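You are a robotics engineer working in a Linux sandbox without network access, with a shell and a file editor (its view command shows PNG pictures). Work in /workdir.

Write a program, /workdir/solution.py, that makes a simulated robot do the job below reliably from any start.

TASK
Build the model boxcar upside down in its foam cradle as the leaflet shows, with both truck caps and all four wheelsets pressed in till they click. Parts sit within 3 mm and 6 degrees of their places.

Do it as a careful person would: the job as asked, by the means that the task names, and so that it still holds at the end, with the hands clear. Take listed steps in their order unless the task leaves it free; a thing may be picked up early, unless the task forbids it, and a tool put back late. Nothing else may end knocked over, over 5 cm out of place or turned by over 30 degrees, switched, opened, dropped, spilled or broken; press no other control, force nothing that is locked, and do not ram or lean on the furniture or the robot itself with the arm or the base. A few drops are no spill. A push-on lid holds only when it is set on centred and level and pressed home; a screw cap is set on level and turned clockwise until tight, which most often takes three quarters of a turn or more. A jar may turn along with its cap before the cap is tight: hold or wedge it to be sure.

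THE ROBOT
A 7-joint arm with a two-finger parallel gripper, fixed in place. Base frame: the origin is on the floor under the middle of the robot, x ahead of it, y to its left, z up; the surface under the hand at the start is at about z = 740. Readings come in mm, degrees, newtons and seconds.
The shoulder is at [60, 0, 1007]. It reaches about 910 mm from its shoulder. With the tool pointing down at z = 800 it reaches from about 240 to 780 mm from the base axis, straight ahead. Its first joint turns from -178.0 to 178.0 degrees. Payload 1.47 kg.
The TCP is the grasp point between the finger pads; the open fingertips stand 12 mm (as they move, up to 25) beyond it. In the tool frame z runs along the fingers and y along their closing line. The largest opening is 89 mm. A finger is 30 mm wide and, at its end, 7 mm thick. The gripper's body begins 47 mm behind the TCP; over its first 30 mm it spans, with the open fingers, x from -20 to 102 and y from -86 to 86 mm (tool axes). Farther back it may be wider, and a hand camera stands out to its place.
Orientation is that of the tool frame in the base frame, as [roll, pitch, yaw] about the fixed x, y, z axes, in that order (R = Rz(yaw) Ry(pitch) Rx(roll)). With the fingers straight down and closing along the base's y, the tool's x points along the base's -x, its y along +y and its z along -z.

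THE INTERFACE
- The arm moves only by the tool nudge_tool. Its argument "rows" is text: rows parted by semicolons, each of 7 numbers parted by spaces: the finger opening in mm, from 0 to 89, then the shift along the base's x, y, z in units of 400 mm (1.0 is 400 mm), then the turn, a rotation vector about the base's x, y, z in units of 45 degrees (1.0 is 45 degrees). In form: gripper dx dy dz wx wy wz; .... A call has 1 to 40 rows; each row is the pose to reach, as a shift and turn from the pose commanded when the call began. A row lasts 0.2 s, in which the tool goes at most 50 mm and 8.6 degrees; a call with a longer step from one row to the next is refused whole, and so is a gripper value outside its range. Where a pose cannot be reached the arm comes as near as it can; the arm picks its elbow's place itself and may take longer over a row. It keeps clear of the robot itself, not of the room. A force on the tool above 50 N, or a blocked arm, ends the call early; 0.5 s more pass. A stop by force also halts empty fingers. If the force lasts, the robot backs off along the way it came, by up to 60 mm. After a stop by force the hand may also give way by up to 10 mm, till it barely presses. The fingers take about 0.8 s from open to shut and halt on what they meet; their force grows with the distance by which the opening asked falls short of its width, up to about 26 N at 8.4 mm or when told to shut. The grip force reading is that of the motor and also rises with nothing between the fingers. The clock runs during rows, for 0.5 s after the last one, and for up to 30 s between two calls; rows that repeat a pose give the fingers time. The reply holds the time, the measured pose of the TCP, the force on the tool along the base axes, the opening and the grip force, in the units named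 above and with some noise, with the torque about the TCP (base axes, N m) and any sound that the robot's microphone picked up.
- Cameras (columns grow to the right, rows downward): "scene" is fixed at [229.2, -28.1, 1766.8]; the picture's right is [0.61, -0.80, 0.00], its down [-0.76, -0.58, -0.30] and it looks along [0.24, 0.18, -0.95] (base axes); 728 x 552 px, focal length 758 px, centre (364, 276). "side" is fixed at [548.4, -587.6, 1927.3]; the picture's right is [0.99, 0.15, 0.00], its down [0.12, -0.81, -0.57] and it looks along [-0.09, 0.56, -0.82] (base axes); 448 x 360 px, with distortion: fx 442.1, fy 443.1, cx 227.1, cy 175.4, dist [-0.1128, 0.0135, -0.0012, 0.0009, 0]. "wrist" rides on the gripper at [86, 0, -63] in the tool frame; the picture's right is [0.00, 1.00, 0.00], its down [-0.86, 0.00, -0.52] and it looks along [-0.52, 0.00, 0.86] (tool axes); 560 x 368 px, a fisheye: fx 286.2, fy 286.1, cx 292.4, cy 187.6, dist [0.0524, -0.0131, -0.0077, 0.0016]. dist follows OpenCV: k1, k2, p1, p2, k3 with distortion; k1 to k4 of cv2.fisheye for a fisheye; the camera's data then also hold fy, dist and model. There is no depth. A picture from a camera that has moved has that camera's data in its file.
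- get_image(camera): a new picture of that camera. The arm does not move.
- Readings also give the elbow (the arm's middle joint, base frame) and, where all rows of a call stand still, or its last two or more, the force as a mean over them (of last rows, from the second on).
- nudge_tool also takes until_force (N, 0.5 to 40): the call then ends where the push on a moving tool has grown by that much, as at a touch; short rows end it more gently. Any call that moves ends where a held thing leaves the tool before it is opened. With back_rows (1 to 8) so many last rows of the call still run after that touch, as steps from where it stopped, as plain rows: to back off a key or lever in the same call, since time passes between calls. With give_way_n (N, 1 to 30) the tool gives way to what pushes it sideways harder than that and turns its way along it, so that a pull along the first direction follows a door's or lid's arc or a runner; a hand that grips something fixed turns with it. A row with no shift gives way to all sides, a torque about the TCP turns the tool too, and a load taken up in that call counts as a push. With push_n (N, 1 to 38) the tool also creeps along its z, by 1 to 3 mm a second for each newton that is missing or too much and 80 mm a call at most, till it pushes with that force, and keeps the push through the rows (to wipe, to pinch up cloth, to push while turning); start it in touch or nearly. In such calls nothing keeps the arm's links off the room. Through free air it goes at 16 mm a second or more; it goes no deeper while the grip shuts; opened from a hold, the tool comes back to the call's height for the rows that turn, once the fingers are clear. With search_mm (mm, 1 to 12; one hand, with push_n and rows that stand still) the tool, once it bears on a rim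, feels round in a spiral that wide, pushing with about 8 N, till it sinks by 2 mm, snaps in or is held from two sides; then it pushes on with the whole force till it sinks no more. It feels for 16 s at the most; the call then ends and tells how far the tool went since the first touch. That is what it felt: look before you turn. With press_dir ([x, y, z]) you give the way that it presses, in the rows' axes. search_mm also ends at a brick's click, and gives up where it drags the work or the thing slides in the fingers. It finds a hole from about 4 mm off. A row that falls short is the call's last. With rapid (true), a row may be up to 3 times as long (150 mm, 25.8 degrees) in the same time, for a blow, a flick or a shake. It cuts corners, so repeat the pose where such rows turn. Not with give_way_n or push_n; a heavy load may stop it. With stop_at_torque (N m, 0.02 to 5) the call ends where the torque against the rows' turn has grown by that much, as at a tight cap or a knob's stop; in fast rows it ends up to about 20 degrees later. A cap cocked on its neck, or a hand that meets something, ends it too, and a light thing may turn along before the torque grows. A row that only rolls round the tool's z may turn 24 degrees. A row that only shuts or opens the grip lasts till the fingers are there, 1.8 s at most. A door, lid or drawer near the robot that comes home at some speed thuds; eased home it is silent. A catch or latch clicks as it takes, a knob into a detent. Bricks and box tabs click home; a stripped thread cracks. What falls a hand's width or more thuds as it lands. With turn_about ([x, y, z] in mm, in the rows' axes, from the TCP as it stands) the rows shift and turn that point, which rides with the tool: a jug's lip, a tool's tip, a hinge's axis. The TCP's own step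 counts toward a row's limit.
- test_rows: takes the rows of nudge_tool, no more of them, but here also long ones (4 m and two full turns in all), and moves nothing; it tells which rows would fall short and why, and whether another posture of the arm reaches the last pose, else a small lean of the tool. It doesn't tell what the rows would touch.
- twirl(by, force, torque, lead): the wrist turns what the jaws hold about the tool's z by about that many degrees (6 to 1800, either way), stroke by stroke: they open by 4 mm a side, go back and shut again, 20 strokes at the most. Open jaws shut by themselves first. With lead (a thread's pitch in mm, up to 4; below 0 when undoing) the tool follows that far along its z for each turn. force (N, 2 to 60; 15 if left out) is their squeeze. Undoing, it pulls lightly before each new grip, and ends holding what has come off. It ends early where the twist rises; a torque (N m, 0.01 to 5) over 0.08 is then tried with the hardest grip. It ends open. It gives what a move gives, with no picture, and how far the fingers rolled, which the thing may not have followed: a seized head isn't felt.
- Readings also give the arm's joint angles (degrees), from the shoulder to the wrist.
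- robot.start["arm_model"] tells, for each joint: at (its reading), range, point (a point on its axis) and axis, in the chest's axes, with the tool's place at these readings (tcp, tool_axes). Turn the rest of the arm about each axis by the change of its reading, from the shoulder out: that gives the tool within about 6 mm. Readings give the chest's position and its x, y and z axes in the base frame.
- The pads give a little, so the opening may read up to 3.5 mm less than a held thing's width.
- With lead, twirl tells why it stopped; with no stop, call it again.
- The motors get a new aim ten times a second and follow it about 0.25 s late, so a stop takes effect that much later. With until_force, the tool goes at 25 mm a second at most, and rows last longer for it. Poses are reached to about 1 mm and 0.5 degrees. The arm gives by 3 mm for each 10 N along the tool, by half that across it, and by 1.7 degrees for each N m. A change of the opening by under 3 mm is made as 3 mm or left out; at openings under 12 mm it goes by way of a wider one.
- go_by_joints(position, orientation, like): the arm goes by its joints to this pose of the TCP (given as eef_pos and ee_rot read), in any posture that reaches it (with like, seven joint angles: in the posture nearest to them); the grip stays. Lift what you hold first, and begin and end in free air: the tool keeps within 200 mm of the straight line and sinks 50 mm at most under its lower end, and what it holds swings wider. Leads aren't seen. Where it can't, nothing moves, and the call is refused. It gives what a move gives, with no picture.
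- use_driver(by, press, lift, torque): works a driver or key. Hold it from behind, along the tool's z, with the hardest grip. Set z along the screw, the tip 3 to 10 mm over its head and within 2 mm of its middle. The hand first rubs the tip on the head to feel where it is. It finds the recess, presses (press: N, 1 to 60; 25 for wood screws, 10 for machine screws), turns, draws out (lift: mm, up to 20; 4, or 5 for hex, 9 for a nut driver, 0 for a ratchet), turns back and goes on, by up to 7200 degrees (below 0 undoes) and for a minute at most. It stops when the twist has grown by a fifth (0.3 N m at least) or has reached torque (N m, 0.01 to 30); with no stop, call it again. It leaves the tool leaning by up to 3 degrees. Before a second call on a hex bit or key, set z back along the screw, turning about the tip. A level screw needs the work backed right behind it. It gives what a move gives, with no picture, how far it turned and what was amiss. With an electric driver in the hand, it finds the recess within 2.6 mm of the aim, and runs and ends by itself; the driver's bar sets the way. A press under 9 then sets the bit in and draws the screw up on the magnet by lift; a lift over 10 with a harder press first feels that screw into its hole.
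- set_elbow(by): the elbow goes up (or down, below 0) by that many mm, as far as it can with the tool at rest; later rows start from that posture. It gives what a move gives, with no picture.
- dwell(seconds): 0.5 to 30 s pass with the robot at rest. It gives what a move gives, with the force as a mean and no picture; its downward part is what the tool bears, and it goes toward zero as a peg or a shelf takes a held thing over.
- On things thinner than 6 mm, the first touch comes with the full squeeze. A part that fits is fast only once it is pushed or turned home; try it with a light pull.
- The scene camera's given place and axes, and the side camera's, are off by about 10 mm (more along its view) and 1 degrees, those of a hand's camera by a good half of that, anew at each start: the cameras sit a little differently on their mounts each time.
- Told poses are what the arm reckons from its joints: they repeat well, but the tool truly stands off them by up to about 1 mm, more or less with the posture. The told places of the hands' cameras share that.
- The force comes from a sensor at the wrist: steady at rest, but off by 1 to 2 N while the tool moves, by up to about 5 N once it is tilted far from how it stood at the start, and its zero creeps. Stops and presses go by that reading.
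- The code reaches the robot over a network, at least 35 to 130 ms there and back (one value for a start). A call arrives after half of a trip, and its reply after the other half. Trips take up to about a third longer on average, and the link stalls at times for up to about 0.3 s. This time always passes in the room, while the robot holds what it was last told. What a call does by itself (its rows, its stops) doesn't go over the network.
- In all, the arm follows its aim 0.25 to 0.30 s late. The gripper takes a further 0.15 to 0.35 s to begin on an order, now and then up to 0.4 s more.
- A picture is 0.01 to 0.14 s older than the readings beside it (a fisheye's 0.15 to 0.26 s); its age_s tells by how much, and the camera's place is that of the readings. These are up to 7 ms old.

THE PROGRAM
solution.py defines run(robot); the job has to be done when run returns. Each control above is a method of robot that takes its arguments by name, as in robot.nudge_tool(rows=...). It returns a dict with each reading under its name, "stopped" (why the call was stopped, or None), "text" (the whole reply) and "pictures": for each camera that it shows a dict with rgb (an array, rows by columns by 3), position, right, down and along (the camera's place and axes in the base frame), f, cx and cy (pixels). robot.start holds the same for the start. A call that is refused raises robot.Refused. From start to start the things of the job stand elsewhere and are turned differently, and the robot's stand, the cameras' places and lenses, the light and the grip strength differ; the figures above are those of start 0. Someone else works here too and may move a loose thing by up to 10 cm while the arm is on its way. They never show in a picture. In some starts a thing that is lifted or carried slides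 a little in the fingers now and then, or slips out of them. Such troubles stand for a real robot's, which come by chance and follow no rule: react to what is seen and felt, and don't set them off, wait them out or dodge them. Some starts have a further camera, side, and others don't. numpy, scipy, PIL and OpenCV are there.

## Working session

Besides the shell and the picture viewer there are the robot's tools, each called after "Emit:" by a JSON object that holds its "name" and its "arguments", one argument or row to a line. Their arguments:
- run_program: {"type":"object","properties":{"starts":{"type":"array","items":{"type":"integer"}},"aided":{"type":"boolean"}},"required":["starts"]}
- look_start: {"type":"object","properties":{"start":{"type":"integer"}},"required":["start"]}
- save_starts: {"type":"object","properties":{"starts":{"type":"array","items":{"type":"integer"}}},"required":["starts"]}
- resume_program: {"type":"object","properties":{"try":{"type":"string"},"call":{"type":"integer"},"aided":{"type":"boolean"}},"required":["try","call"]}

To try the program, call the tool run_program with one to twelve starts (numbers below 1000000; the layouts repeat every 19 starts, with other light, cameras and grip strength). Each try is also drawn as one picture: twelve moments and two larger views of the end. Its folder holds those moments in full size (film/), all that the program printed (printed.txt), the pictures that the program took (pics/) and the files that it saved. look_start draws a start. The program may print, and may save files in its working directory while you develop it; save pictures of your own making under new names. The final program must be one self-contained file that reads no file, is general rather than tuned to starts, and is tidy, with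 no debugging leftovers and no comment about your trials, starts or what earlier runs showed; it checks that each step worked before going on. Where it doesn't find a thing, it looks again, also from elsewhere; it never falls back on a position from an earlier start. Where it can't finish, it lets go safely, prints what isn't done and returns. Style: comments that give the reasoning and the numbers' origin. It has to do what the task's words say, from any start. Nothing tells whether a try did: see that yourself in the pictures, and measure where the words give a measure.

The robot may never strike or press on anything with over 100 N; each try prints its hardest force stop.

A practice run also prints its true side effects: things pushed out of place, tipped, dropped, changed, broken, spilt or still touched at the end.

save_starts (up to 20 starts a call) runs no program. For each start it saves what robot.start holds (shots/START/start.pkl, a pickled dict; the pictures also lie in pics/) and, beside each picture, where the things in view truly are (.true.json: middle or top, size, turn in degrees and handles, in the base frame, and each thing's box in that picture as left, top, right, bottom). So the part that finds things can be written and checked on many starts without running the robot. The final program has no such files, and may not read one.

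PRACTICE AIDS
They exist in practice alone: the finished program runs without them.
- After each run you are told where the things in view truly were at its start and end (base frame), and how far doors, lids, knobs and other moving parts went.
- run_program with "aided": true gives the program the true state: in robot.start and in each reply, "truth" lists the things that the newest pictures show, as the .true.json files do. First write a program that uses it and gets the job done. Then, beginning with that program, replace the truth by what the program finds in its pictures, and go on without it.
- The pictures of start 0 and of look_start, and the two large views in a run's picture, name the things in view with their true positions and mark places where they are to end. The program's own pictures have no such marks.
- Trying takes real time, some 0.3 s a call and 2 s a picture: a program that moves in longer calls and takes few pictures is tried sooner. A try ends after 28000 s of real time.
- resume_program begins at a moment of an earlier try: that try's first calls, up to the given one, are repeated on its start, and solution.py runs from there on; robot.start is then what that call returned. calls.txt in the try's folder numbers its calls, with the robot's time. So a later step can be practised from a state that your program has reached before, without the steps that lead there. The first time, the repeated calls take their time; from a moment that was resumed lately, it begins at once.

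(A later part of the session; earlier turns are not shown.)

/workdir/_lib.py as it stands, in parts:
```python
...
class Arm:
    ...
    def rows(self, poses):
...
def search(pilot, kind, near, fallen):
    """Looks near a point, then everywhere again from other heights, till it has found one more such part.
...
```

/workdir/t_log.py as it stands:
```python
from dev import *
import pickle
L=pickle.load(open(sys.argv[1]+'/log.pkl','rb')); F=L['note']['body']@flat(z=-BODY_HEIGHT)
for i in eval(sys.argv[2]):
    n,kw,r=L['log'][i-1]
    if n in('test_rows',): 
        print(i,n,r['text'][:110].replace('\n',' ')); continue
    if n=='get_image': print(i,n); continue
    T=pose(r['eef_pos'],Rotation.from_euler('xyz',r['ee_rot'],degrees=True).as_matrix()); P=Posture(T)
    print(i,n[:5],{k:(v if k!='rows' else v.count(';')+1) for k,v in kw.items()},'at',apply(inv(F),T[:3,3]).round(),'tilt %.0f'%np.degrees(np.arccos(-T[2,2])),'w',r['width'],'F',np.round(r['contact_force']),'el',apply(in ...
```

Emit:
{"name": "run_program", "arguments": {
  "starts": [334,337,343,344,345,346,347,348,349,350,351,352]
}}

```text
start 334: the program ran to its end; ended at 867 s after 483 calls; force stops 0; side effects: none; picture: runs/039_start334/film.png
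truly, at the start (base frame, mm): steel weight middle [415.0, 292.0, 744.0], turned 129.0 degrees; underframe middle [529.0, 123.0, 746.0], turned 160.0 degrees; knuckle coupler middle [432.0, 521.0, 745.0], turned -2.0 degrees; truck frame middle [729.0, 89.0, 748.0], turned -3.0 degrees; knuckle coupler middle [416.0, 437.0, 745.0], turned -151.0 degrees; truck frame middle [843.0, 101.0, 748.0], turned 72.0 degrees; truck cap middle [346.0, 443.0, 745.0], turned 143.0 degrees; wheelset middle [684.0, -72.0, 751.0], turned -12.0 degrees; wheelset middle [904.0, -3.0, 750.0], turned -46.0 degrees; truck cap middle [282.0, 316.0, 745.0], turned -163.0 degrees; wheelset middle [598.0, -25.0, 750.0], turned -6.0 degrees; wheelset middle [779.0, -145.0, 750.0], turned -39.0 degrees; coach bolt middle [100.0, 614.0, 1109.0], turned -18.0 degrees; hinge middle [289.0, 693.0, 1101.0], turned -37.0 degrees
truly, at the end (base frame, mm): steel weight middle [602.0, 233.0, 808.0], turned 135.0 degrees; underframe middle [602.0, 234.0, 810.0], turned 135.0 degrees; knuckle coupler middle [532.0, 304.0, 813.0], turned 135.0 degrees; truck frame middle [545.0, 290.0, 819.0], turned 136.0 degrees; knuckle coupler middle [672.0, 164.0, 813.0], turned -45.0 degrees; truck frame middle [658.0, 178.0, 819.0], turned 136.0 degrees; truck cap middle [545.0, 290.0, 822.0], turned 120.0 degrees; wheelset middle [532.0, 303.0, 822.0], turned 136.0 degrees; wheelset middle [671.0, 165.0, 822.0], turned 136.0 degrees; truck cap middle [659.0, 177.0, 822.0], turned 153.0 degrees; wheelset middle [558.0, 278.0, 822.0], turned 136.0 degrees; wheelset middle [645.0, 190.0, 822.0], turned -44.0 degrees; boxcar leaflet middle [701.0, 334.0, 885.0], turned -45.0 degrees; boxcar body middle [602.0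, 234.0, 785.0], turned -45.0 degrees; wheelset holder middle [703.0, -14.0, 743.0], turned -42.0 degrees
The boxcar is built.
cpu 147 calls 483 pics 80

start 337: the program ran to its end; ended at 894 s after 471 calls; force stops 0; side effects: none; picture: runs/039_start337/film.png
truly, at the start (base frame, mm): steel weight middle [456.0, 463.0, 744.0], turned 71.0 degrees; underframe middle [459.0, 45.0, 746.0], turned -43.0 degrees; knuckle coupler middle [440.0, 323.0, 745.0], turned 61.0 degrees; truck frame middle [698.0, 67.0, 748.0], turned 100.0 degrees; knuckle coupler middle [256.0, 340.0, 745.0], turned 131.0 degrees; truck frame middle [800.0, 7.0, 748.0], turned -21.0 degrees; truck cap middle [328.0, 302.0, 745.0], turned 56.0 degrees; wheelset middle [541.0, 79.0, 750.0], turned -130.0 degrees; wheelset middle [827.0, -79.0, 750.0], turned -158.0 degrees; truck cap middle [393.0, 475.0, 745.0], turned 121.0 degrees; wheelset middle [419.0, 203.0, 750.0], turned 47.0 degrees; wheelset middle [695.0, -149.0, 750.0], turned 7.0 degrees
truly, at the end (base frame, mm): steel weight middle [567.0, 199.0, 808.0], turned -45.0 degrees; underframe middle [567.0, 199.0, 810.0], turned -45.0 degrees; knuckle coupler middle [636.0, 129.0, 813.0], turned -45.0 degrees; truck frame middle [511.0, 255.0, 819.0], turned 136.0 degrees; knuckle coupler middle [497.0, 268.0, 813.0], turned 135.0 degrees; truck frame middle [623.0, 142.0, 819.0], turned -46.0 degrees; truck cap middle [510.0, 255.0, 822.0], turned 42.0 degrees; wheelset middle [498.0, 267.0, 822.0], turned -43.0 degrees; wheelset middle [611.0, 155.0, 822.0], turned 134.0 degrees; truck cap middle [623.0, 142.0, 822.0], turned 75.0 degrees; wheelset middle [636.0, 129.0, 822.0], turned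 134.0 degrees; wheelset middle [524.0, 242.0, 822.0], turned 136.0 degrees; boxcar leaflet middle [666.0, 298.0, 885.0], turned -45.0 degrees; boxcar body middle [567.0, 198.0, 785.0], turned -45.0 degrees; wheelset holder middle [665.0, -56.0, 743.0], turned -45.0 degrees
The boxcar is built.
cpu 141 calls 471 pics 78

start 343: the program ran to its end; ended at 987 s after 530 calls; force stops 0; side effects: none; picture: runs/039_start343/film.png
truly, at the start (base frame, mm): steel weight middle [318.0, 576.0, 744.0], turned -127.0 degrees; underframe middle [291.0, 287.0, 746.0], turned 162.0 degrees; knuckle coupler middle [69.0, 479.0, 745.0], turned 9.0 degrees; truck frame middle [567.0, 172.0, 748.0], turned 101.0 degrees; knuckle coupler middle [193.0, 568.0, 745.0], turned 155.0 degrees; truck frame middle [431.0, 74.0, 748.0], turned 124.0 degrees; truck cap middle [84.0, 424.0, 745.0], turned -176.0 degrees; wheelset middle [380.0, 136.0, 750.0], turned 16.0 degrees; wheelset middle [543.0, -9.0, 750.0], turned 58.0 degrees; truck cap middle [116.0, 626.0, 745.0], turned -66.0 degrees; wheelset middle [620.0, 54.0, 750.0], turned -150.0 degrees; wheelset middle [517.0, 222.0, 750.0], turned 131.0 degrees; boxcar leaflet middle [542.0, 414.0, 885.0], turned -45.0 degrees; boxcar body middle [389.0, 375.0, 785.0], turned -45.0 degrees; wheelset holder middle [488.0, 120.0, 743.0], turned -45.0 degrees; medium stone pier middle [689.0, 46.0, 782.0], turned -45.0 degrees
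truly, at the end (base frame, mm): steel weight middle [389.0, 376.0, 808.0], turned -45.0 degrees; underframe middle [389.0, 376.0, 810.0], turned 135.0 degrees; knuckle coupler middle [320.0, 445.0, 813.0], turned 135.0 degrees; truck frame middle [333.0, 432.0, 819.0], turned 134.0 degrees; knuckle coupler middle [459.0, 306.0, 813.0], turned -45.0 degrees; truck frame middle [446.0, 320.0, 819.0], turned 135.0 degrees; truck cap middle [333.0, 432.0, 822.0], turned 157.0 degrees; wheelset middle [320.0, 445.0, 822.0], turned 134.0 degrees; wheelset middle [345.0, 419.0, 822.0], turned 133.0 degrees; truck cap middle [446.0, 319.0, 822.0], turned 66.0 degrees; wheelset middle [459.0, 307.0, 822.0], turned -45.0 degrees; wheelset middle [433.0, 332.0, 822.0], turned 135.0 degrees; boxcar body middle [389.0, 376.0, 785.0], turned -45.0 degrees; boxcar leaflet middle [542.0, 414.0, 885.0], turned -45.0 degrees; wheelset holder middle [488.0, 120.0, 743.0], turned -45.0 degrees
LOST truck cap 276
LOST wheelset 445
The boxcar is built.
cpu 168 calls 530 pics 88

start 344: the program ran to its end; ended at 889 s after 490 calls; force stops 0; side effects: none; picture: runs/039_start344/film.png
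truly, at the start (base frame, mm): steel weight middle [343.0, 503.0, 744.0], turned 165.0 degrees; underframe middle [276.0, 288.0, 746.0], turned -50.0 degrees; knuckle coupler middle [270.0, 466.0, 745.0], turned -154.0 degrees; truck frame middle [762.0, 106.0, 748.0], turned 103.0 degrees; knuckle coupler middle [171.0, 419.0, 745.0], turned -136.0 degrees; truck frame middle [748.0, -17.0, 748.0], turned 86.0 degrees; truck cap middle [183.0, 284.0, 745.0], turned 168.0 degrees; wheelset middle [508.0, 19.0, 752.0], turned 90.0 degrees; wheelset middle [454.0, 60.0, 750.0], turned -149.0 degrees; truck cap middle [128.0, 358.0, 745.0], turned -30.0 degrees; wheelset middle [514.0, -56.0, 752.0], turned -31.0 degrees; wheelset middle [601.0, 17.0, 750.0], turned -169.0 degrees; coach bolt middle [-41.0, 614.0, 1109.0], turned -18.0 degrees; boxcar body middle [460.0, 233.0, 785.0], turned -45.0 degrees; boxcar leaflet middle [574.0, 306.0, 885.0], turned -47.0 degrees
truly, at the end (base frame, mm): steel weight middle [461.0, 234.0, 808.0], turned 135.0 degrees; underframe middle [460.0, 234.0, 810.0], turned -45.0 degrees; knuckle coupler middle [530.0, 164.0, 813.0], turned -46.0 degrees; truck frame middle [517.0, 178.0, 819.0], turned 136.0 degrees; knuckle coupler middle [391.0, 304.0, 813.0], turned 134.0 degrees; truck frame middle [404.0, 290.0, 819.0], turned 133.0 degrees; truck cap middle [404.0, 291.0, 822.0], turned 143.0 degrees; wheelset middle [416.0, 277.0, 822.0], turned 133.0 degrees; wheelset middle [392.0, 304.0, 822.0], turned -47.0 degrees; truck cap middle [517.0, 177.0, 823.0], turned -91.0 degrees; wheelset middle [504.0, 190.0, 822.0], turned -44.0 degrees; wheelset middle [530.0, 165.0, 822.0], turned 136.0 degrees; boxcar leaflet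 middle [574.0, 306.0, 885.0], turned -47.0 degrees; boxcar body middle [460.0, 234.0, 785.0], turned -45.0 degrees; wheelset holder middle [570.0, -51.0, 743.0], turned -47.0 degrees
LOST coupler 128
The boxcar is built.
cpu 155 calls 490 pics 84

start 345: the program ran to its end; ended at 1322 s after 704 calls; force stops 0; side effects: none; picture: runs/039_start345/film.png
truly, at the start (base frame, mm): steel weight middle [416.0, 544.0, 744.0], turned -109.0 degrees; underframe middle [422.0, 193.0, 746.0], turned 138.0 degrees; knuckle coupler middle [317.0, 438.0, 745.0], turned 170.0 degrees; truck frame middle [557.0, 177.0, 748.0], turned 132.0 degrees; knuckle coupler middle [434.0, 295.0, 745.0], turned 97.0 degrees; truck frame middle [739.0, 75.0, 748.0], turned -105.0 degrees; truck cap middle [194.0, 471.0, 745.0], turned 114.0 degrees; wheelset middle [655.0, -80.0, 750.0], turned 140.0 degrees; wheelset middle [786.0, 197.0, 750.0], turned -39.0 degrees; truck cap middle [392.0, 455.0, 745.0], turned -31.0 degrees; wheelset middle [745.0, -36.0, 750.0], turned 68.0 degrees; wheelset middle [880.0, 111.0, 750.0], turned 32.0 degrees; wheelset holder middle [629.0, 50.0, 743.0], turned -45.0 degrees; boxcar body middle [530.0, 304.0, 785.0], turned -45.0 degrees
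truly, at the end (base frame, mm): steel weight middle [531.0, 305.0, 808.0], turned -45.0 degrees; underframe middle [531.0, 304.0, 810.0], turned 135.0 degrees; knuckle coupler middle [462.0, 374.0, 813.0], turned 135.0 degrees; truck frame middle [588.0, 247.0, 819.0], turned 135.0 degrees; knuckle coupler middle [601.0, 234.0, 813.0], turned -47.0 degrees; truck frame middle [475.0, 361.0, 819.0], turned -45.0 degrees; truck cap middle [588.0, 248.0, 822.0], turned 114.0 degrees; wheelset middle [488.0, 348.0, 822.0], turned -45.0 degrees; wheelset middle [462.0, 373.0, 822.0], turned 135.0 degrees; truck cap middle [475.0, 361.0, 822.0], turned -37.0 degrees; wheelset middle [600.0, 235.0, 822.0], turned -45.0 degrees; wheelset middle [575.0, 260.0, 822.0], turned 135.0 degrees; boxcar leaflet middle [627.0, 396.0, 885.0], turned -45.0 degrees; boxcar body middle [531.0, 304.0, 785.0], turned -45.0 degrees; wheelset holder middle [629.0, 50.0, 743.0], turned -45.0 degrees
The boxcar is built.
cpu 276 calls 704 pics 124

start 346: the program ran to its end; ended at 885 s after 477 calls; force stops 0; side effects: none; picture: runs/039_start346/film.png
truly, at the start (base frame, mm): steel weight middle [240.0, 423.0, 744.0], turned -42.0 degrees; underframe middle [375.0, 251.0, 746.0], turned -52.0 degrees; knuckle coupler middle [347.0, 184.0, 745.0], turned 148.0 degrees; truck frame middle [759.0, -90.0, 748.0], turned 43.0 degrees; knuckle coupler middle [362.0, 391.0, 745.0], turned 115.0 degrees; truck frame middle [547.0, -43.0, 748.0], turned -149.0 degrees; truck cap middle [282.0, 462.0, 745.0], turned -96.0 degrees; wheelset middle [509.0, 98.0, 750.0], turned 77.0 degrees; wheelset middle [485.0, 31.0, 750.0], turned 77.0 degrees; truck cap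 middle [374.0, 487.0, 745.0], turned -47.0 degrees; wheelset middle [716.0, -155.0, 750.0], turned 125.0 degrees; wheelset middle [789.0, 121.0, 750.0], turned -173.0 degrees; hinge middle [218.0, 693.0, 1101.0], turned -37.0 degrees
truly, at the end (base frame, mm): steel weight middle [532.0, 234.0, 808.0], turned -45.0 degrees; underframe middle [531.0, 234.0, 810.0], turned -45.0 degrees; knuckle coupler middle [462.0, 304.0, 813.0], turned 135.0 degrees; truck frame middle [588.0, 177.0, 819.0], turned 135.0 degrees; knuckle coupler middle [601.0, 164.0, 813.0], turned -45.0 degrees; truck frame middle [475.0, 290.0, 819.0], turned -45.0 degrees; truck cap middle [588.0, 177.0, 822.0], turned -169.0 degrees; wheelset middle [575.0, 190.0, 822.0], turned 135.0 degrees; wheelset middle [487.0, 277.0, 822.0], turned 135.0 degrees; truck cap middle [475.0, 290.0, 822.0], turned -62.0 degrees; wheelset middle [462.0, 303.0, 822.0], turned 135.0 degrees; wheelset middle [600.0, 165.0, 822.0], turned 135.0 degrees; boxcar leaflet middle [630.0, 334.0, 885.0], turned -45.0 degrees; boxcar body middle [531.0, 234.0, 785.0], turned -45.0 degrees; wheelset holder middle [629.0, -21.0, 743.0], turned -45.0 degrees
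The boxcar is built.
cpu 140 calls 477 pics 77

start 347: the program ran to its end; ended at 812 s after 453 calls; force stops 0; side effects: none; picture: runs/039_start347/film.png
truly, at the start (base frame, mm): steel weight middle [597.0, 409.0, 744.0], turned -87.0 degrees; underframe middle [372.0, 210.0, 746.0], turned 78.0 degrees; knuckle coupler middle [425.0, 54.0, 745.0], turned 131.0 degrees; truck frame middle [635.0, -291.0, 748.0], turned 101.0 degrees; knuckle coupler middle [457.0, 135.0, 745.0], turned -121.0 degrees; truck frame middle [534.0, -162.0, 748.0], turned 113.0 degrees; truck cap middle [419.0, 369.0, 745.0], turned -22.0 degrees; wheelset middle [421.0, -154.0, 752.0], turned -102.0 degrees; wheelset middle [368.0, -63.0, 750.0], turned 39.0 degrees; truck cap middle [405.0, 430.0, 745.0], turned 174.0 degrees; wheelset middle [519.0, -283.0, 750.0], turned 98.0 degrees; wheelset middle [668.0, -201.0, 750.0], turned 44.0 degrees; wheelset holder middle [438.0, -157.0, 743.0], turned -89.0 degrees; medium stone pier middle [520.0, -355.0, 782.0], turned -90.0 degrees; stone abutment middle [450.0, -365.0, 770.0], turned -90.0 degrees; tall stone pier middle [590.0, -355.0, 790.0], turned -90.0 degrees
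truly, at the end (base frame, mm): steel weight middle [541.0, 91.0, 808.0], turned -90.0 degrees; underframe middle [541.0, 91.0, 810.0], turned 90.0 degrees; knuckle coupler middle [541.0, -8.0, 813.0], turned -90.0 degrees; truck frame middle [541.0, 10.0, 819.0], turned 90.0 degrees; knuckle coupler middle [541.0, 189.0, 813.0], turned 89.0 degrees; truck frame middle [540.0, 170.0, 819.0], turned 90.0 degrees; truck cap middle [541.0, 170.0, 822.0], turned -55.0 degrees; wheelset middle [540.0, 188.0, 822.0], turned -90.0 degrees; wheelset middle [540.0, 152.0, 822.0], turned 90.0 degrees; truck cap middle [541.0, 10.0, 822.0], turned 157.0 degrees; wheelset middle [540.0, 28.0, 822.0], turned 90.0 degrees; wheelset middle [541.0, -8.0, 822.0], turned 90.0 degrees; boxcar leaflet middle [664.0, 62.0, 885.0], turned -89.0 degrees; boxcar body middle [541.0, 90.0, 785.0], turned -90.0 degrees; wheelset holder middle [437.0, -157.0, 743.0], turned -89.0 degrees
The boxcar is built.
cpu 128 calls 453 pics 76

start 348: the program ran to its end; ended at 1317 s after 744 calls; force stops 0; side effects: none; picture: runs/039_start348/film.png
truly, at the start (base frame, mm): steel weight middle [296.0, 554.0, 744.0], turned -89.0 degrees; underframe middle [274.0, 224.0, 746.0], turned 136.0 degrees; knuckle coupler middle [322.0, 262.0, 745.0], turned -51.0 degrees; truck frame middle [697.0, -10.0, 748.0], turned -45.0 degrees; knuckle coupler middle [235.0, 422.0, 745.0], turned -156.0 degrees; truck frame middle [556.0, 138.0, 748.0], turned 168.0 degrees; truck cap middle [154.0, 474.0, 745.0], turned -157.0 degrees; wheelset middle [686.0, 107.0, 750.0], turned 0.0 degrees; wheelset middle [595.0, -19.0, 750.0], turned 111.0 degrees; truck cap middle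 [386.0, 61.0, 745.0], turned 55.0 degrees; wheelset middle [482.0, -40.0, 750.0], turned 107.0 degrees; wheelset middle [416.0, 118.0, 752.0], turned -129.0 degrees; boxcar leaflet middle [516.0, 367.0, 885.0], turned -44.0 degrees; boxcar body middle [424.0, 269.0, 785.0], turned -45.0 degrees; wheelset holder middle [477.0, 65.0, 743.0], turned -45.0 degrees
truly, at the end (base frame, mm): steel weight middle [425.0, 270.0, 808.0], turned 135.0 degrees; underframe middle [425.0, 270.0, 810.0], turned 135.0 degrees; knuckle coupler middle [495.0, 200.0, 813.0], turned -44.0 degrees; truck frame middle [481.0, 213.0, 819.0], turned 135.0 degrees; knuckle coupler middle [355.0, 339.0, 813.0], turned 135.0 degrees; truck frame middle [369.0, 326.0, 819.0], turned -45.0 degrees; truck cap middle [482.0, 213.0, 822.0], turned 127.0 degrees; wheelset middle [356.0, 338.0, 822.0], turned 135.0 degrees; wheelset middle [381.0, 313.0, 822.0], turned 135.0 degrees; truck cap middle [368.0, 326.0, 822.0], turned -99.0 degrees; wheelset middle [468.0, 226.0, 822.0], turned 135.0 degrees; wheelset middle [494.0, 200.0, 822.0], turned -45.0 degrees; boxcar leaflet middle [516.0, 367.0, 885.0], turned -44.0 degrees; boxcar body middle [425.0, 269.0, 785.0], turned -45.0 degrees; wheelset holder middle [477.0, 65.0, 743.0], turned -45.0 degrees
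LOST truck cap 255
The boxcar is built.
cpu 240 calls 744 pics 140

start 349: the program ran to its end; ended at 1117 s after 645 calls; force stops 0; side effects: none; picture: runs/039_start349/film.png
truly, at the start (base frame, mm): steel weight middle [320.0, 397.0, 744.0], turned 142.0 degrees; underframe middle [438.0, 110.0, 746.0], turned 138.0 degrees; knuckle coupler middle [318.0, 226.0, 745.0], turned 26.0 degrees; truck frame middle [643.0, 10.0, 748.0], turned 59.0 degrees; knuckle coupler middle [282.0, 310.0, 745.0], turned -57.0 degrees; truck frame middle [867.0, 38.0, 748.0], turned 157.0 degrees; truck cap middle [231.0, 198.0, 745.0], turned -161.0 degrees; wheelset middle [431.0, 10.0, 750.0], turned 96.0 degrees; wheelset middle [726.0, -44.0, 750.0], turned -101.0 degrees; truck cap middle [393.0, 324.0, 745.0], turned -1.0 degrees; wheelset middle [763.0, -4.0, 750.0], turned 31.0 degrees; wheelset middle [585.0, -150.0, 750.0], turned -136.0 degrees; boxcar body middle [530.0, 163.0, 785.0], turned -45.0 degrees; wheelset holder middle [629.0, -92.0, 743.0], turned -45.0 degrees
truly, at the end (base frame, mm): steel weight middle [532.0, 163.0, 808.0], turned 135.0 degrees; underframe middle [531.0, 163.0, 810.0], turned 135.0 degrees; knuckle coupler middle [601.0, 93.0, 813.0], turned -46.0 degrees; truck frame middle [475.0, 219.0, 819.0], turned 135.0 degrees; knuckle coupler middle [462.0, 232.0, 813.0], turned 135.0 degrees; truck frame middle [588.0, 106.0, 819.0], turned 135.0 degrees; truck cap middle [475.0, 219.0, 822.0], turned 170.0 degrees; wheelset middle [601.0, 94.0, 822.0], turned -45.0 degrees; wheelset middle [488.0, 206.0, 822.0], turned -46.0 degrees; truck cap middle [588.0, 106.0, 822.0], turned 124.0 degrees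; wheelset middle [575.0, 119.0, 822.0], turned -45.0 degrees; wheelset middle [463.0, 232.0, 822.0], turned -45.0 degrees; boxcar leaflet middle [611.0, 263.0, 885.0], turned -44.0 degrees; boxcar body middle [532.0, 163.0, 785.0], turned -45.0 degrees; wheelset holder middle [629.0, -92.0, 743.0], turned -45.0 degrees
LOST wheelset 537
The boxcar is built.
cpu 201 calls 645 pics 124

start 350: the program ran to its end; ended at 895 s after 486 calls; force stops 0; side effects: none; picture: runs/039_start350/film.png
truly, at the start (base frame, mm): steel weight middle [297.0, 341.0, 744.0], turned -129.0 degrees; underframe middle [326.0, 132.0, 746.0], turned -34.0 degrees; knuckle coupler middle [186.0, 295.0, 745.0], turned 41.0 degrees; truck frame middle [603.0, 83.0, 748.0], turned -61.0 degrees; knuckle coupler middle [361.0, 346.0, 745.0], turned -132.0 degrees; truck frame middle [757.0, 146.0, 748.0], turned -142.0 degrees; truck cap middle [453.0, 137.0, 745.0], turned 109.0 degrees; wheelset middle [626.0, -151.0, 750.0], turned 58.0 degrees; wheelset middle [498.0, 94.0, 750.0], turned -70.0 degrees; truck cap middle [168.0, 344.0, 745.0], turned -175.0 degrees; wheelset middle [723.0, -12.0, 750.0], turned -89.0 degrees; wheelset middle [675.0, -15.0, 751.0], turned 68.0 degrees; boxcar leaflet middle [526.0, 358.0, 885.0], turned -44.0 degrees; boxcar body middle [460.0, 233.0, 785.0], turned -45.0 degrees
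truly, at the end (base frame, mm): steel weight middle [460.0, 234.0, 808.0], turned -45.0 degrees; underframe middle [461.0, 234.0, 810.0], turned -45.0 degrees; knuckle coupler middle [391.0, 304.0, 813.0], turned 136.0 degrees; truck frame middle [404.0, 291.0, 819.0], turned -44.0 degrees; knuckle coupler middle [530.0, 164.0, 813.0], turned -45.0 degrees; truck frame middle [517.0, 178.0, 819.0], turned -43.0 degrees; truck cap middle [517.0, 177.0, 822.0], turned -175.0 degrees; wheelset middle [417.0, 278.0, 822.0], turned 136.0 degrees; wheelset middle [391.0, 303.0, 822.0], turned 136.0 degrees; truck cap middle [404.0, 290.0, 822.0], turned 153.0 degrees; wheelset middle [530.0, 165.0, 822.0], turned -44.0 degrees; wheelset middle [504.0, 190.0, 822.0], turned -43.0 degrees; boxcar leaflet middle [526.0, 358.0, 885.0], turned -44.0 degrees; boxcar body middle [461.0, 234.0, 785.0], turned -45.0 degrees; wheelset holder middle [559.0, -21.0, 743.0], turned -45.0 degrees
The boxcar is built.
cpu 148 calls 486 pics 83

start 351: the program ran to its end; ended at 965 s after 534 calls; force stops 0; side effects: none; picture: runs/039_start351/film.png
truly, at the start (base frame, mm): steel weight middle [215.0, 385.0, 744.0], turned 35.0 degrees; underframe middle [351.0, 184.0, 746.0], turned -46.0 degrees; knuckle coupler middle [295.0, 339.0, 745.0], turned 67.0 degrees; truck frame middle [475.0, 50.0, 748.0], turned 149.0 degrees; knuckle coupler middle [247.0, 497.0, 745.0], turned 60.0 degrees; truck frame middle [709.0, 16.0, 748.0], turned -18.0 degrees; truck cap middle [341.0, 598.0, 745.0], turned 36.0 degrees; wheelset middle [601.0, 153.0, 750.0], turned 27.0 degrees; wheelset middle [768.0, 214.0, 750.0], turned -90.0 degrees; truck cap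 middle [187.0, 580.0, 745.0], turned -123.0 degrees; wheelset middle [455.0, 170.0, 752.0], turned -163.0 degrees; wheelset middle [559.0, -37.0, 750.0], turned 42.0 degrees; wheelset holder middle [518.0, 119.0, 743.0], turned -45.0 degrees; boxcar body middle [460.0, 304.0, 785.0], turned -45.0 degrees; boxcar leaflet middle [554.0, 398.0, 885.0], turned -44.0 degrees; medium stone pier middle [760.0, -25.0, 782.0], turned -45.0 degrees
truly, at the end (base frame, mm): underframe middle [459.0, 305.0, 810.0], turned -45.0 degrees; knuckle coupler middle [390.0, 375.0, 813.0], turned 134.0 degrees; truck frame middle [403.0, 362.0, 819.0], turned 135.0 degrees; knuckle coupler middle [529.0, 236.0, 813.0], turned -45.0 degrees; truck frame middle [516.0, 249.0, 819.0], turned 135.0 degrees; truck cap middle [403.0, 362.0, 822.0], turned 8.0 degrees; wheelset middle [390.0, 375.0, 822.0], turned 135.0 degrees; wheelset middle [529.0, 236.0, 822.0], turned -46.0 degrees; truck cap middle [516.0, 249.0, 822.0], turned -171.0 degrees; wheelset middle [503.0, 262.0, 822.0], turned 135.0 degrees; wheelset middle [415.0, 349.0, 822.0], turned 134.0 degrees; boxcar leaflet middle [554.0, 398.0, 885.0], turned -44.0 degrees; boxcar body middle [460.0, 305.0, 785.0], turned -45.0 degrees; wheelset holder middle [517.0, 119.0, 743.0], turned -45.0 degrees
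The boxcar is built.
cpu 145 calls 534 pics 86

start 352: the program ran to its end; ended at 898 s after 488 calls; force stops 0; side effects: none; picture: runs/039_start352/film.png
truly, at the start (base frame, mm): steel weight middle [317.0, 541.0, 744.0], turned -171.0 degrees; underframe middle [476.0, 372.0, 746.0], turned -45.0 degrees; knuckle coupler middle [453.0, 552.0, 745.0], turned 127.0 degrees; truck frame middle [658.0, 62.0, 748.0], turned 33.0 degrees; knuckle coupler middle [380.0, 360.0, 745.0], turned -46.0 degrees; truck frame middle [772.0, -23.0, 748.0], turned -164.0 degrees; truck cap middle [367.0, 467.0, 745.0], turned 110.0 degrees; wheelset middle [868.0, 158.0, 750.0], turned 114.0 degrees; wheelset middle [752.0, 249.0, 750.0], turned -85.0 degrees; truck cap middle [438.0, 335.0, 745.0], turned -36.0 degrees; wheelset middle [757.0, 163.0, 750.0], turned 175.0 degrees; wheelset middle [599.0, 230.0, 750.0], turned -160.0 degrees; boxcar body middle [601.0, 375.0, 785.0], turned -45.0 degrees; boxcar leaflet middle [701.0, 475.0, 885.0], turned -45.0 degrees
truly, at the end (base frame, mm): steel weight middle [602.0, 376.0, 808.0], turned 135.0 degrees; underframe middle [602.0, 375.0, 810.0], turned -45.0 degrees; knuckle coupler middle [672.0, 306.0, 813.0], turned -45.0 degrees; truck frame middle [546.0, 432.0, 819.0], turned 135.0 degrees; knuckle coupler middle [532.0, 445.0, 813.0], turned 135.0 degrees; truck frame middle [658.0, 319.0, 819.0], turned 134.0 degrees; truck cap middle [546.0, 432.0, 822.0], turned 101.0 degrees; wheelset middle [671.0, 306.0, 822.0], turned 134.0 degrees; wheelset middle [646.0, 332.0, 822.0], turned -46.0 degrees; truck cap middle [659.0, 319.0, 822.0], turned -58.0 degrees; wheelset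 middle [533.0, 444.0, 822.0], turned -45.0 degrees; wheelset middle [559.0, 419.0, 822.0], turned -45.0 degrees; boxcar leaflet middle [701.0, 475.0, 885.0], turned -45.0 degrees; boxcar body middle [602.0, 375.0, 785.0], turned -45.0 degrees; wheelset holder middle [700.0, 120.0, 743.0], turned -45.0 degrees
LOST wheelset 418
The boxcar is built.
cpu 145 calls 488 pics 82
```

```bash
cd /workdir; grep -h "weight" runs/039_start351/dev.txt | cut -c1-200; for s in 345 348 349; do echo == $s; grep -v "measure\|off \[\|final\|things" runs/039_start$s/dev.txt | grep -v "down False\|shut\|press\|check" | grep -v "approach.*tilt 0 slide 0 skew 0.*True$" | awk '!($2=="sunk" && $NF<2.2)' | cut -c1-150 | head -48; done
```

```text
40 approach steel weight w22 turn 0 tilt 0 slide 0 skew 0 moved [-0.48 -0.88  0.    0.    0.    0.15] agree 0.89 True
53 sunk steel weight 0.64
59 check steel weight slack [ 0.85 -0.25  0.13  0.01] body 0.92 truck [] [-0.13  0.28  0.44 -0.09  0.38 -0.02] 0.93
== 345
39 approach steel weight w22 turn 0 tilt 12 slide -12 skew -15 moved [-0.97  0.44 -0.    0.    0.    0.19] agree 0.92 True
42 down True -1.59
49 set down [-255.71   21.63   28.23] lean 12 -> 0 True 1.3 22.0
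59 search steel weight [-270.6    61.73] [0.88]
70 set down [-265.24    6.46   27.16] lean 0 -> 0 True 0.7 22.0
142 sunk coupler at the left end 4.1
153 approach coupler w17 turn 180 tilt 0 slide 5 skew 0 moved [ 1.09  1.38 -0.    0.   -0.    0.22] agree 0.96 True
156 down True -0.75
162 set down [ -11.41 -133.78   25.7 ] lean 0 -> 0 True 0.4 16.8
224 set down [  88.88 -140.97   31.75] lean 0 -> 0 True 0.6 4.0
284 approach truck cap w14 turn 0 tilt 0 slide 5 skew 0 moved [-0.52 -0.17 -0.   -0.    0.    3.6 ] agree 0.7 True
375 sunk wheelset at the left end 4.11
382 sunk wheelset at the left end 4.94
389 sunk wheelset at the left end 2.28
403 sunk wheelset at the left end 4.19
407 set down [-180.      1.     38.14] lean 0 -> 0 True 0.0 36.8
420 examine wheelset [-180.    1.   10.] -> [-103.   28.   32.] askew 16 [-0.01, -0.32] 0.53
428 approach wheelset w21 turn 90 tilt 34 slide 5 skew 0 moved [-0.13 -0.62 -0.01 -0.58 -0.02  0.17] agree 0.75 True
437 set down [211.95 -15.97  29.76] lean 34 -> 0 True 0.1 20.8
489 approach wheelset w4 turn 0 tilt 34 slide 9 skew 0 moved [ 0.2   0.84 -0.02 -0.56  0.01  0.29] agree 0.74 True
497 set down [195.55  -8.66  42.71] lean 34 -> 0 True 0.4 4.0
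504 approach wheelset w37.4 turn 180 tilt 0 slide 0 skew 0 moved [-8.18 -0.56  1.14  1.87 -0.    1.45] agree 0.52 False
546 search wheelset [215.72 -10.7 ] []
549 search wheelset [345.48 -13.26] []
552 search wheelset [120.13 -43.54] []
555 search wheelset [104.69  47.25] []
558 search wheelset [417.83 -57.9 ] []
561 search wheelset [419.95   0.47] []
564 search wheelset [ 429.12 -127.84] []
568 search wheelset [-350.32   55.15] []
578 examine wheelset [158. -99.  10.] -> [ 155. -112.   10.] askew 10 [-0.07, -0.1] 0.12
587 examine wheelset [108. -21.  68.] -> [90.  9. 72.] askew 13 [0.11, -0.36] 0.37
596 examine wheelset [90.  9. 72.] -> [90.  9. 72.] askew 13 [0.04, -0.34] 0.36
599 search wheelset [214.61 -10.34] []
602 search wheelset [240.03  70.02] []
606 search wheelset [ 314.52 -148.09] []
609 search wheelset [  59.81 -103.36] []
612 search wheelset [434.9   77.45] []
615 search wheelset [410.4   -0.99] []
618 search wheelset [14.59 46.59] []
621 search wheelset [-150.07  -28.21] [0.8]
630 square 0.0 48.0
682 square 0.0 48.0
695 square 0.0 48.0
== 348
42 approach steel weight w22 turn 180 tilt 0 slide -5 skew 0 moved [ 0.66 -0.07  0.28  0.    0.   -0.43] agree 0.9 True
60 sunk steel weight 6.88
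96 sunk underframe 17.61
140 approach coupler w54.5 turn 270 tilt 0 slide 0 skew -15 moved [-0.38  0.48 -0.   -0.    0.   -0.22] agree 0.91 True
150 set down [-180.    -29.     22.58] lean 0 -> 0 True 0.3 53.3
199 sunk truck frame at the left end 11.17
216 approach truck frame w48 turn 180 tilt 0 slide 9 skew 0 moved [ 0.79 -0.52 -0.    0.    0.   -0.  ] agree 0.84 True
255 LOST truck cap [-79.11   0.77 126.36]
259 search truck cap [-78.31   2.46] []
262 search truck cap [-193.85    2.4 ] []
265 search truck cap [-59.18 -43.31] []
268 search truck cap [-58.4   47.84] []
271 search truck cap [418.19 -12.27] []
275 search truck cap [415.64 -68.82] []
279 search truck cap [405.57  29.42] []
288 examine truck cap [-6. -8. 81.] -> [-6. -5. 84.] askew 179 [0.72, -0.37] 0.89
291 approach truck cap pinch w14 tilt 48 incline -1 cost 172 rel 147
300 set down [-193.59  -79.71   29.77] lean 21 -> 90 False 0.6 13.3
313 examine truck cap [-180.  -89.    7.] -> [-180.  -88.    7.] askew 90 [0.11, -0.11] 0.48
324 examine truck cap [-180.  -88.    7.] -> [-180.  -86.    7.] askew 90 [0.27, -0.04] 0.69
327 approach truck cap pinch w14 tilt 0 incline 0 cost 44 rel 39
336 set down [247.47  25.44  27.85] lean 56 -> 0 False 0.3 13.7
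349 examine truck cap [240.  31.   5.] -> [243.  29.   6.] flat 0 [0.5, 0.49] 0.73
365 sunk truck cap at the left end 6.32
375 sunk truck cap at the left end 6.21
385 sunk truck cap at the left end 3.72
395 sunk truck cap at the left end 6.23
399 set down [-90.   -89.    28.16] lean 0 -> 0 True 0.4 13.7
412 examine truck cap [-90. -89.   5.] -> [-90. -89.   5.] flat 0 [0.56, 0.55] 0.81
433 sunk truck cap at the left end 4.71
467 examine truck cap [-337.  -46.    5.] -> [-336.  -45.    5.] flat 0 [0.58, 0.55] 0.75
602 sunk wheelset at the right end 2.91
616 sunk wheelset at the right end 6.43
622 set down [ 30.   -89.    38.14] lean 0 -> 0 True 2.2 36.6
633 square -7.131667655687323 48.1
687 examine wheelset [ 30. -89.  10.] -> [ 63. -16.  46.] askew 19 [-0.15, -0.4] 0.6
691 search wheelset [ 30.19 -89.14] [0.61]
== 349
118 sunk coupler at the left end 15.78
131 sunk coupler at the left end 26.64
145 sunk coupler at the left end 19.22
159 sunk coupler at the left end 9.78
163 set down [-151.75  -89.34   25.92] lean 0 -> 0 True 10.3 12.6
175 examine coupler [-120.  -89.    5.] -> [-134.  -85.    6.] flat 0 [0.67, 0.66] 0.89
209 examine coupler [-195. -106.    5.] -> [-194. -105.    6.] flat 0 [0.71, 0.7] 0.88
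243 approach truck frame w48 turn 0 tilt 0 slide -5 skew 0 moved [ 0.2  -0.23  0.18 -0.   -0.   -0.04] agree 0.88 True
257 sunk truck frame at the left end 6.08
274 approach truck frame w4 turn 0 tilt 24 slide 5 skew 15 moved [-0.4  -0.47  0.03  0.   -0.   -0.1 ] agree 0.89 True
282 set down [  71.89 -134.47   34.71] lean 24 -> 0 True 1.3 4.1
395 sunk wheelset at the left end 6.94
405 sunk wheelset at the left end 6.58
415 sunk wheelset at the left end 4.72
425 sunk wheelset at the left end 5.62
429 set down [-60.   -89.    38.14] lean 0 -> 0 True 2.1 36.6
524 examine wheelset [-60. -89.  10.] -> [-59. -88.  10.] flat 0 [-0.36, -0.35] 0.18
537 LOST wheelset [283.33  44.88  68.26]
541 search wheelset [283.47  43.73] [0.68]
581 search wheelset [281.39  45.45] []
584 search wheelset [374.61 120.65] []
587 search wheelset [432.54  -0.77] []
590 search wheelset [ 254.46 -104.42] []
593 search wheelset [428.49 -54.1 ] []
596 search wheelset [13.79 45.6 ] [0.64]
604 approach wheelset w37.4 turn 0 tilt 0 slide -5 skew 0 moved [-0.69 -0.14 -0.    0.43  0.02 -0.89] agree 0.77 True
```

```bash
cd /workdir; grep -h "press truck cap" runs/039_start*/dev.txt | awk '{print $(NF-3), $(NF-2), $NF}' | tr '\n' ';'; grep -c "" runs/039_start*/dev.txt | tr '\n' ' '
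```

```text
1.6 9.5 0.6;2.0 9.5 0.3;1.8 9.5 0.3;1.8 9.5 0.5;2.0 9.5 0.5;2.0 9.5 0.6;1.9 8.0 0.6;2.1 8.0 1.9;1.9 9.5 0.5;1.8 8.0 0.5;2.0 9.5 0.4;2.1 9.5 0.7;2.1 9.5 0.7;2.0 9.5 0.4;2.1 11.0 0.5;2.0 9.5 0.6;1.9 8.0 0.4;1.8 9.5 0.5;2.0 11.0 0.6;1.8 8.0 0.7;1.8 11.0 0.6;2.0 11.0 0.6;2.3 11.0 1.0;2.1 11.0 1.0;runs/039_start334/dev.txt:155 runs/039_start337/dev.txt:152 runs/039_start343/dev.txt:166 runs/039_start344/dev.txt:161 runs/039_start345/dev.txt:219 runs/039_start346/dev.txt:152 runs/039_start347/dev.txt:146 runs/039_start348/dev.txt:254 runs/039_start349/dev.txt:234 runs/039_start350/dev.txt:161 runs/039_start351/dev.txt:177 runs/039_start352/dev.txt:163 
```

```bash
cd /workdir; awk '$1>=355 && $1<=421' runs/039_start345/dev.txt | cut -c1-190; echo; awk '$1>=376 && $1<=430' runs/039_start349/dev.txt | cut -c1-190; python t_log.py runs/039_start344 "range(280,300)" | grep -B1 -A1 snap | cut -c1-260
```

```text
358 final slack [ 0.81 -1.14  0.15 -0.09] body 0.94 truck [(3.8, 0.81)]
362 approach wheelset w37.4 turn 0 tilt 0 slide 0 skew 0 moved [-1.54 -1.36 -0.01  0.67  0.   -0.27] agree 0.8 True
365 down False -0.08
366 shut 36.8 37.4
371 measure slack [ 0.94 -1.27  0.   -0.1 ] body 0.93 truck [(3.8, 0.78)] hand [-0.49 -0.77  1.86 -0.48  0.    0.28] 0.7
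371 off [-0.52  0.16 23.17  0.62  0.16  0.55]
374 measure slack [ 0.93 -1.05 -0.   -0.03] body 0.85 truck [(3.9, 0.76)] hand [-0.66 -0.74  1.68 -0.17 -0.    0.48] 0.68
374 off [-0.28 -0.36  9.21 -0.18  0.24  0.06]
375 sunk wheelset at the left end 4.11
378 measure slack [ 1.24 -0.91  0.01 -0.04] body 0.89 truck [(3.1, 0.78)] hand [-0.58 -0.82  1.73 -0.24 -0.    0.41] 0.65
378 off [-0.58  0.03 12.3   0.08  0.14  0.87]
381 measure slack [ 1.2  -0.99  0.05 -0.08] body 0.92 truck [(3.0, 0.78)] hand [-0.6  -0.77  1.71 -0.17 -0.    0.41] 0.65
381 off [ 0.25 -0.22  9.95 -0.58 -0.27 -0.01]
382 sunk wheelset at the left end 4.94
385 measure slack [ 1.26 -0.97 -0.07 -0.07] body 0.94 truck [(1.7, 0.78)] hand [-0.59 -0.76  1.73 -0.36 -0.    0.38] 0.7
385 off [ 0.21  0.24 12.87 -0.4  -0.25  1.23]
388 measure slack [ 1.5  -1.09  0.11 -0.08] body 0.93 truck [(1.1, 0.72)] hand [-0.63 -0.85  1.71 -0.12 -0.    0.28] 0.71
388 off [-0.16  0.27  9.88 -0.11  0.08  0.67]
389 sunk wheelset at the left end 2.28
392 measure slack [ 1.47 -0.79  0.08 -0.07] body 0.93 truck [(1.4, 0.77)] hand [-0.61 -0.77  1.72 -0.32 -0.    0.37] 0.68
392 off [-0.22  0.53 12.52  0.1   0.07  0.36]
395 measure slack [ 1.64 -0.97  0.01 -0.11] body 0.89 truck [(0.6, 0.74)] hand [-0.65 -0.85  1.69 -0.09 -0.    0.37] 0.71
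395 off [-0.3  -0.54  9.65 -0.14  0.08  0.75]
398 measure slack [ 1.46 -0.9   0.09 -0.13] body 0.86 truck [(0.2, 0.67)] hand [-0.65 -0.84  1.65 -0.15 -0.    0.27] 0.7
398 off [-0.48  0.35  9.26 -0.1   0.09  0.34]
401 measure slack [ 1.58 -0.98  0.05 -0.1 ] body 0.85 truck [(0.6, 0.74)] hand [-0.65 -0.85  1.7  -0.18 -0.    0.31] 0.69
401 off [ 0.29 -0.68  9.7  -0.07  0.05 -0.49]
403 sunk wheelset at the left end 4.19
407 set down [-180.      1.     38.14] lean 0 -> 0 True 0.0 36.8
420 examine wheelset [-180.    1.   10.] -> [-103.   28.   32.] askew 16 [-0.01, -0.32] 0.53

378 final slack [ 1.54 -0.33  0.08 -0.15] body 0.92 truck [(0.1, 0.81)]
382 approach wheelset w37.4 turn 0 tilt 0 slide 0 skew 0 moved [-1.03 -0.96  0.    1.64  0.02 -0.89] agree 0.79 True
385 down False 0.35
386 shut 37.4 37.4
391 measure slack [ 1.64 -0.52 -0.01 -0.14] body 0.90 truck [(0.0, 0.79)] hand [ 2.2   0.32 -0.32  0.1  -0.    0.21] 0.7
391 off [-3.84  1.28 21.4   0.02 -0.15  0.24]
394 measure slack [ 1.75 -0.35  0.3  -0.19] body 0.85 truck [(0.1, 0.81)] hand [ 2.25  0.43 -0.31 -0.21  0.    0.06] 0.65
394 off [-0.16 -0.12  9.44 -0.06  0.08  0.06]
395 sunk wheelset at the left end 6.94
398 measure slack [ 1.34 -0.42  0.22 -0.18] body 0.91 truck [(-1.1, 0.85)] hand [-0.03 -0.17 -3.16 -0.12 -0.    0.1 ] 0.64
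398 off [ 2.47 -0.95  8.97  0.08  0.04  1.35]
401 measure slack [ 1.77 -0.67  0.14 -0.18] body 0.93 truck [(-0.8, 0.81)] hand [ 2.26  0.43 -0.26 -0.19 -0.    0.2 ] 0.68
401 off [-2.04  0.9  12.66  0.14  0.09 -0.5 ]
404 measure slack [ 1.77 -0.61  0.08 -0.21] body 0.92 truck [(-0.9, 0.79)] hand [ 2.22  0.42 -0.37 -0.18 -0.    0.12] 0.64
404 off [-0.09 -0.04  9.28  0.13  0.1   0.08]
405 sunk wheelset at the left end 6.58
408 measure slack [ 1.57 -0.67  0.06 -0.2 ] body 0.94 truck [(-2.1, 0.82)] hand [-0.   -0.13 -3.16 -0.23 -0.   -0.  ] 0.68
408 off [ 2.33 -0.56  9.23  0.2   0.1   1.08]
411 measure slack [ 1.55 -0.76  0.08 -0.21] body 0.94 truck [(-2.2, 0.82)] hand [ 2.37  0.46 -0.24 -0.24 -0.    0.16] 0.68
411 off [-2.31  0.52 12.37 -0.1  -0.03  0.15]
414 measure slack [ 1.63 -0.64  0.08 -0.24] body 0.93 truck [(-1.5, 0.85)] hand [ 2.29  0.46 -0.3  -0.3  -0.   -0.06] 0.65
414 off [ 0.1   0.18  9.02 -0.04 -0.02 -0.69]
415 sunk wheelset at the left end 4.72
418 measure slack [ 1.64 -0.52  0.14 -0.2 ] body 0.93 truck [(-2.7, 0.79)] hand [-0.05 -0.15 -3.24 -0.31  0.    0.05] 0.72
418 off [ 2.34 -0.81  9.42 -0.05 -0.05  0.53]
421 measure slack [ 1.62 -0.69  0.17 -0.21] body 0.94 truck [(-2.6, 0.75)] hand [ 2.31  0.44 -0.37 -0.11  0.    0.03] 0.69
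421 off [-2.1   0.56 12.63 -0.26 -0.06 -0.27]
424 measure slack [ 1.75 -0.82  0.06 -0.21] body 0.92 truck [(-2.4, 0.75)] hand [ 2.32  0.44 -0.29 -0.33  0.    0.02] 0.66
424 off [-0.21 -0.13  9.52 -0.03 -0.02 -0.49]
425 sunk wheelset at the left end 5.62
429 set down [-60.   -89.    38.14] lean 0 -> 0 True 2.1 36.6
280 nudge {'rows': 4, 'push_n': np.float64(8.0)} at [-80.   1. 112.] tilt 0 w 0.0 F [-2. -2.  8.] el [-113. -365.  553.] J [43, 6, -3, 131, 0, 43, -95]  snap
281 nudge {'rows': 10} at [-80.   0. 140.] tilt 0 w 0.0 F [-0. -0. -0.] el [-113. -381.  557.] J [43, 3, -3, 129, 0, 48, -95]  
```

```bash
cd /workdir; cat > t_ins.py <<'E'
import re,glob,sys,numpy as np
kind=sys.argv[1]; rows=[]
for f in sorted(glob.glob(sys.argv[2]+'/dev.txt')):
    hand=None; n=0; hold=[]
    for l in open(f):
        w=l.split()
        if w[1]=='shut': n=0; shut=float(w[2]); 
        if w[1]=='measure':
            hand=[float(x) for x in re.search(r'hand \[(.*?)\]',l).group(1).split()]; ag=float(w[-1])
        if w[1]=='sunk' and kind in l:
            rows.append((f.split('/')[1],int(w[0]),n,float(w[-1]),shut,ag,*hand)); n+=1
A=np.array([r[2:] for r in rows]); ok=A[:,1]<2.25
print(len(A),'first tries',(A[:,0]==0).sum(),'missed',((A[:,0]==0)&~ok).sum(),'second',((A[:,0]==1)&~ok).sum(),'third',((A[:,0]==2)&~ok).sum(),'fourth',((A[:,0]==3)&~ok).sum())
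np.set_printoptions(precision=2,suppress=True,linewidth=200)
print('ok pct of shut,agree,x,y,z'); print(np.percentile(A[ok][:,2:7],[1,10,50,90,99],axis=0))
for r,o in zip(rows,ok):
    if not o and r[2]==0: print(r[0],r[1],r[3:9],r[11],'->',[q[3] for q in rows if q[0]==r[0] and 0<q[1]-r[1]<45 and q[2]>0][:3])
E
python t_ins.py wheelset "runs/03[3-9]_start*"; python t_ins.py "truck cap" "runs/03[3-9]_start*"
```

```text
255 first tries 232 missed 13 second 6 third 5 fourth 4
ok pct of shut,agree,x,y,z
[[36.6   0.53 -2.57 -0.79 -3.53]
 [36.7   0.6  -1.61 -0.54 -1.05]
 [37.2   0.71 -0.23 -0.08 -0.49]
 [37.94  0.79  1.16  0.5  -0.04]
 [38.5   0.84  2.03  0.8   0.47]]
033_start309 546 (4.1, 38.1, 0.61, -0.57, -0.4, -0.07) -0.33 -> [-0.1]
036_start314 292 (3.42, 36.7, 0.58, -0.44, 0.24, 2.99) 0.11 -> [4.46, 4.39, 2.74]
036_start317 457 (3.25, 38.0, 0.65, 0.13, -0.44, -0.45) 0.09 -> [-0.38]
037_start323 741 (4.17, 37.2, 0.61, 1.22, -0.01, 0.09) -0.05 -> [2.63, 2.75, -0.33]
037_start330 434 (4.17, 37.1, 0.63, -1.74, 0.04, -0.44) 0.64 -> [0.3]
037_start331 487 (4.92, 36.7, 0.61, -1.43, 0.45, -0.78) 0.47 -> [0.29]
038_start340 341 (5.66, 36.7, 0.58, -0.15, -0.61, 3.21) 0.16 -> [6.95, 7.76, 6.16]
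038_start340 441 (7.14, 37.2, 0.52, -0.37, -0.25, 3.21) 0.16 -> [-0.67]
038_start341 327 (2.96, 37.2, 0.48, -1.9, -0.3, -0.5) 0.12 -> [-1.27]
039_start337 311 (2.7, 37.1, 0.66, -1.11, 0.06, -0.75) -0.01 -> [-0.74]
039_start345 375 (4.11, 36.8, 0.68, -0.66, -0.74, 1.68) 0.48 -> [4.94, 2.28, 4.19]
039_start348 602 (2.91, 38.1, 0.47, -0.55, 1.29, -3.33) 0.41 -> [6.43]
039_start349 395 (6.94, 37.4, 0.65, 2.25, 0.43, -0.31) 0.06 -> [6.58, 4.72, 5.62]
130 first tries 118 missed 10 second 3 third 1 fourth 1
ok pct of shut,agree,x,y,z
[[13.5   0.73 -1.98 -0.98 -0.34]
 [13.6   0.77 -1.35 -0.69 -0.21]
 [14.    0.85 -0.51 -0.03 -0.07]
 [14.1   0.9   0.48  0.64  0.08]
 [14.1   0.92  2.07  1.05  0.17]]
033_start303 280 (2.83, 13.6, 0.83, -0.61, 0.41, -0.06) 0.0 -> [1.33]
033_start304 524 (5.5, 13.7, 0.78, 0.27, -0.51, -0.27) -0.0 -> [2.01]
036_start304 332 (2.98, 14.1, 0.89, -0.42, -0.77, -0.15) -0.0 -> [2.31]
036_start315 298 (3.87, 14.0, 0.8, -0.05, 0.62, 0.31) -0.0 -> [3.55]
037_start327 275 (4.52, 13.6, 0.81, -0.12, 0.24, 2.36) -0.0 -> [1.33]
037_start328 283 (4.51, 13.9, 0.79, 0.17, 0.3, 0.06) -0.0 -> [1.02]
038_start338 287 (4.65, 13.6, 0.95, -0.47, -0.29, -0.17) -0.0 -> [0.37]
039_start346 239 (4.36, 14.0, 0.88, -0.17, -0.21, -0.31) -0.0 -> [0.15]
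039_start348 365 (6.32, 14.1, 0.8, 0.25, 0.83, -0.29) 0.0 -> [6.21, 3.72, 6.23]
039_start348 433 (4.71, 14.1, 0.79, 0.27, 0.71, -0.26) 0.0 -> [1.0]
```

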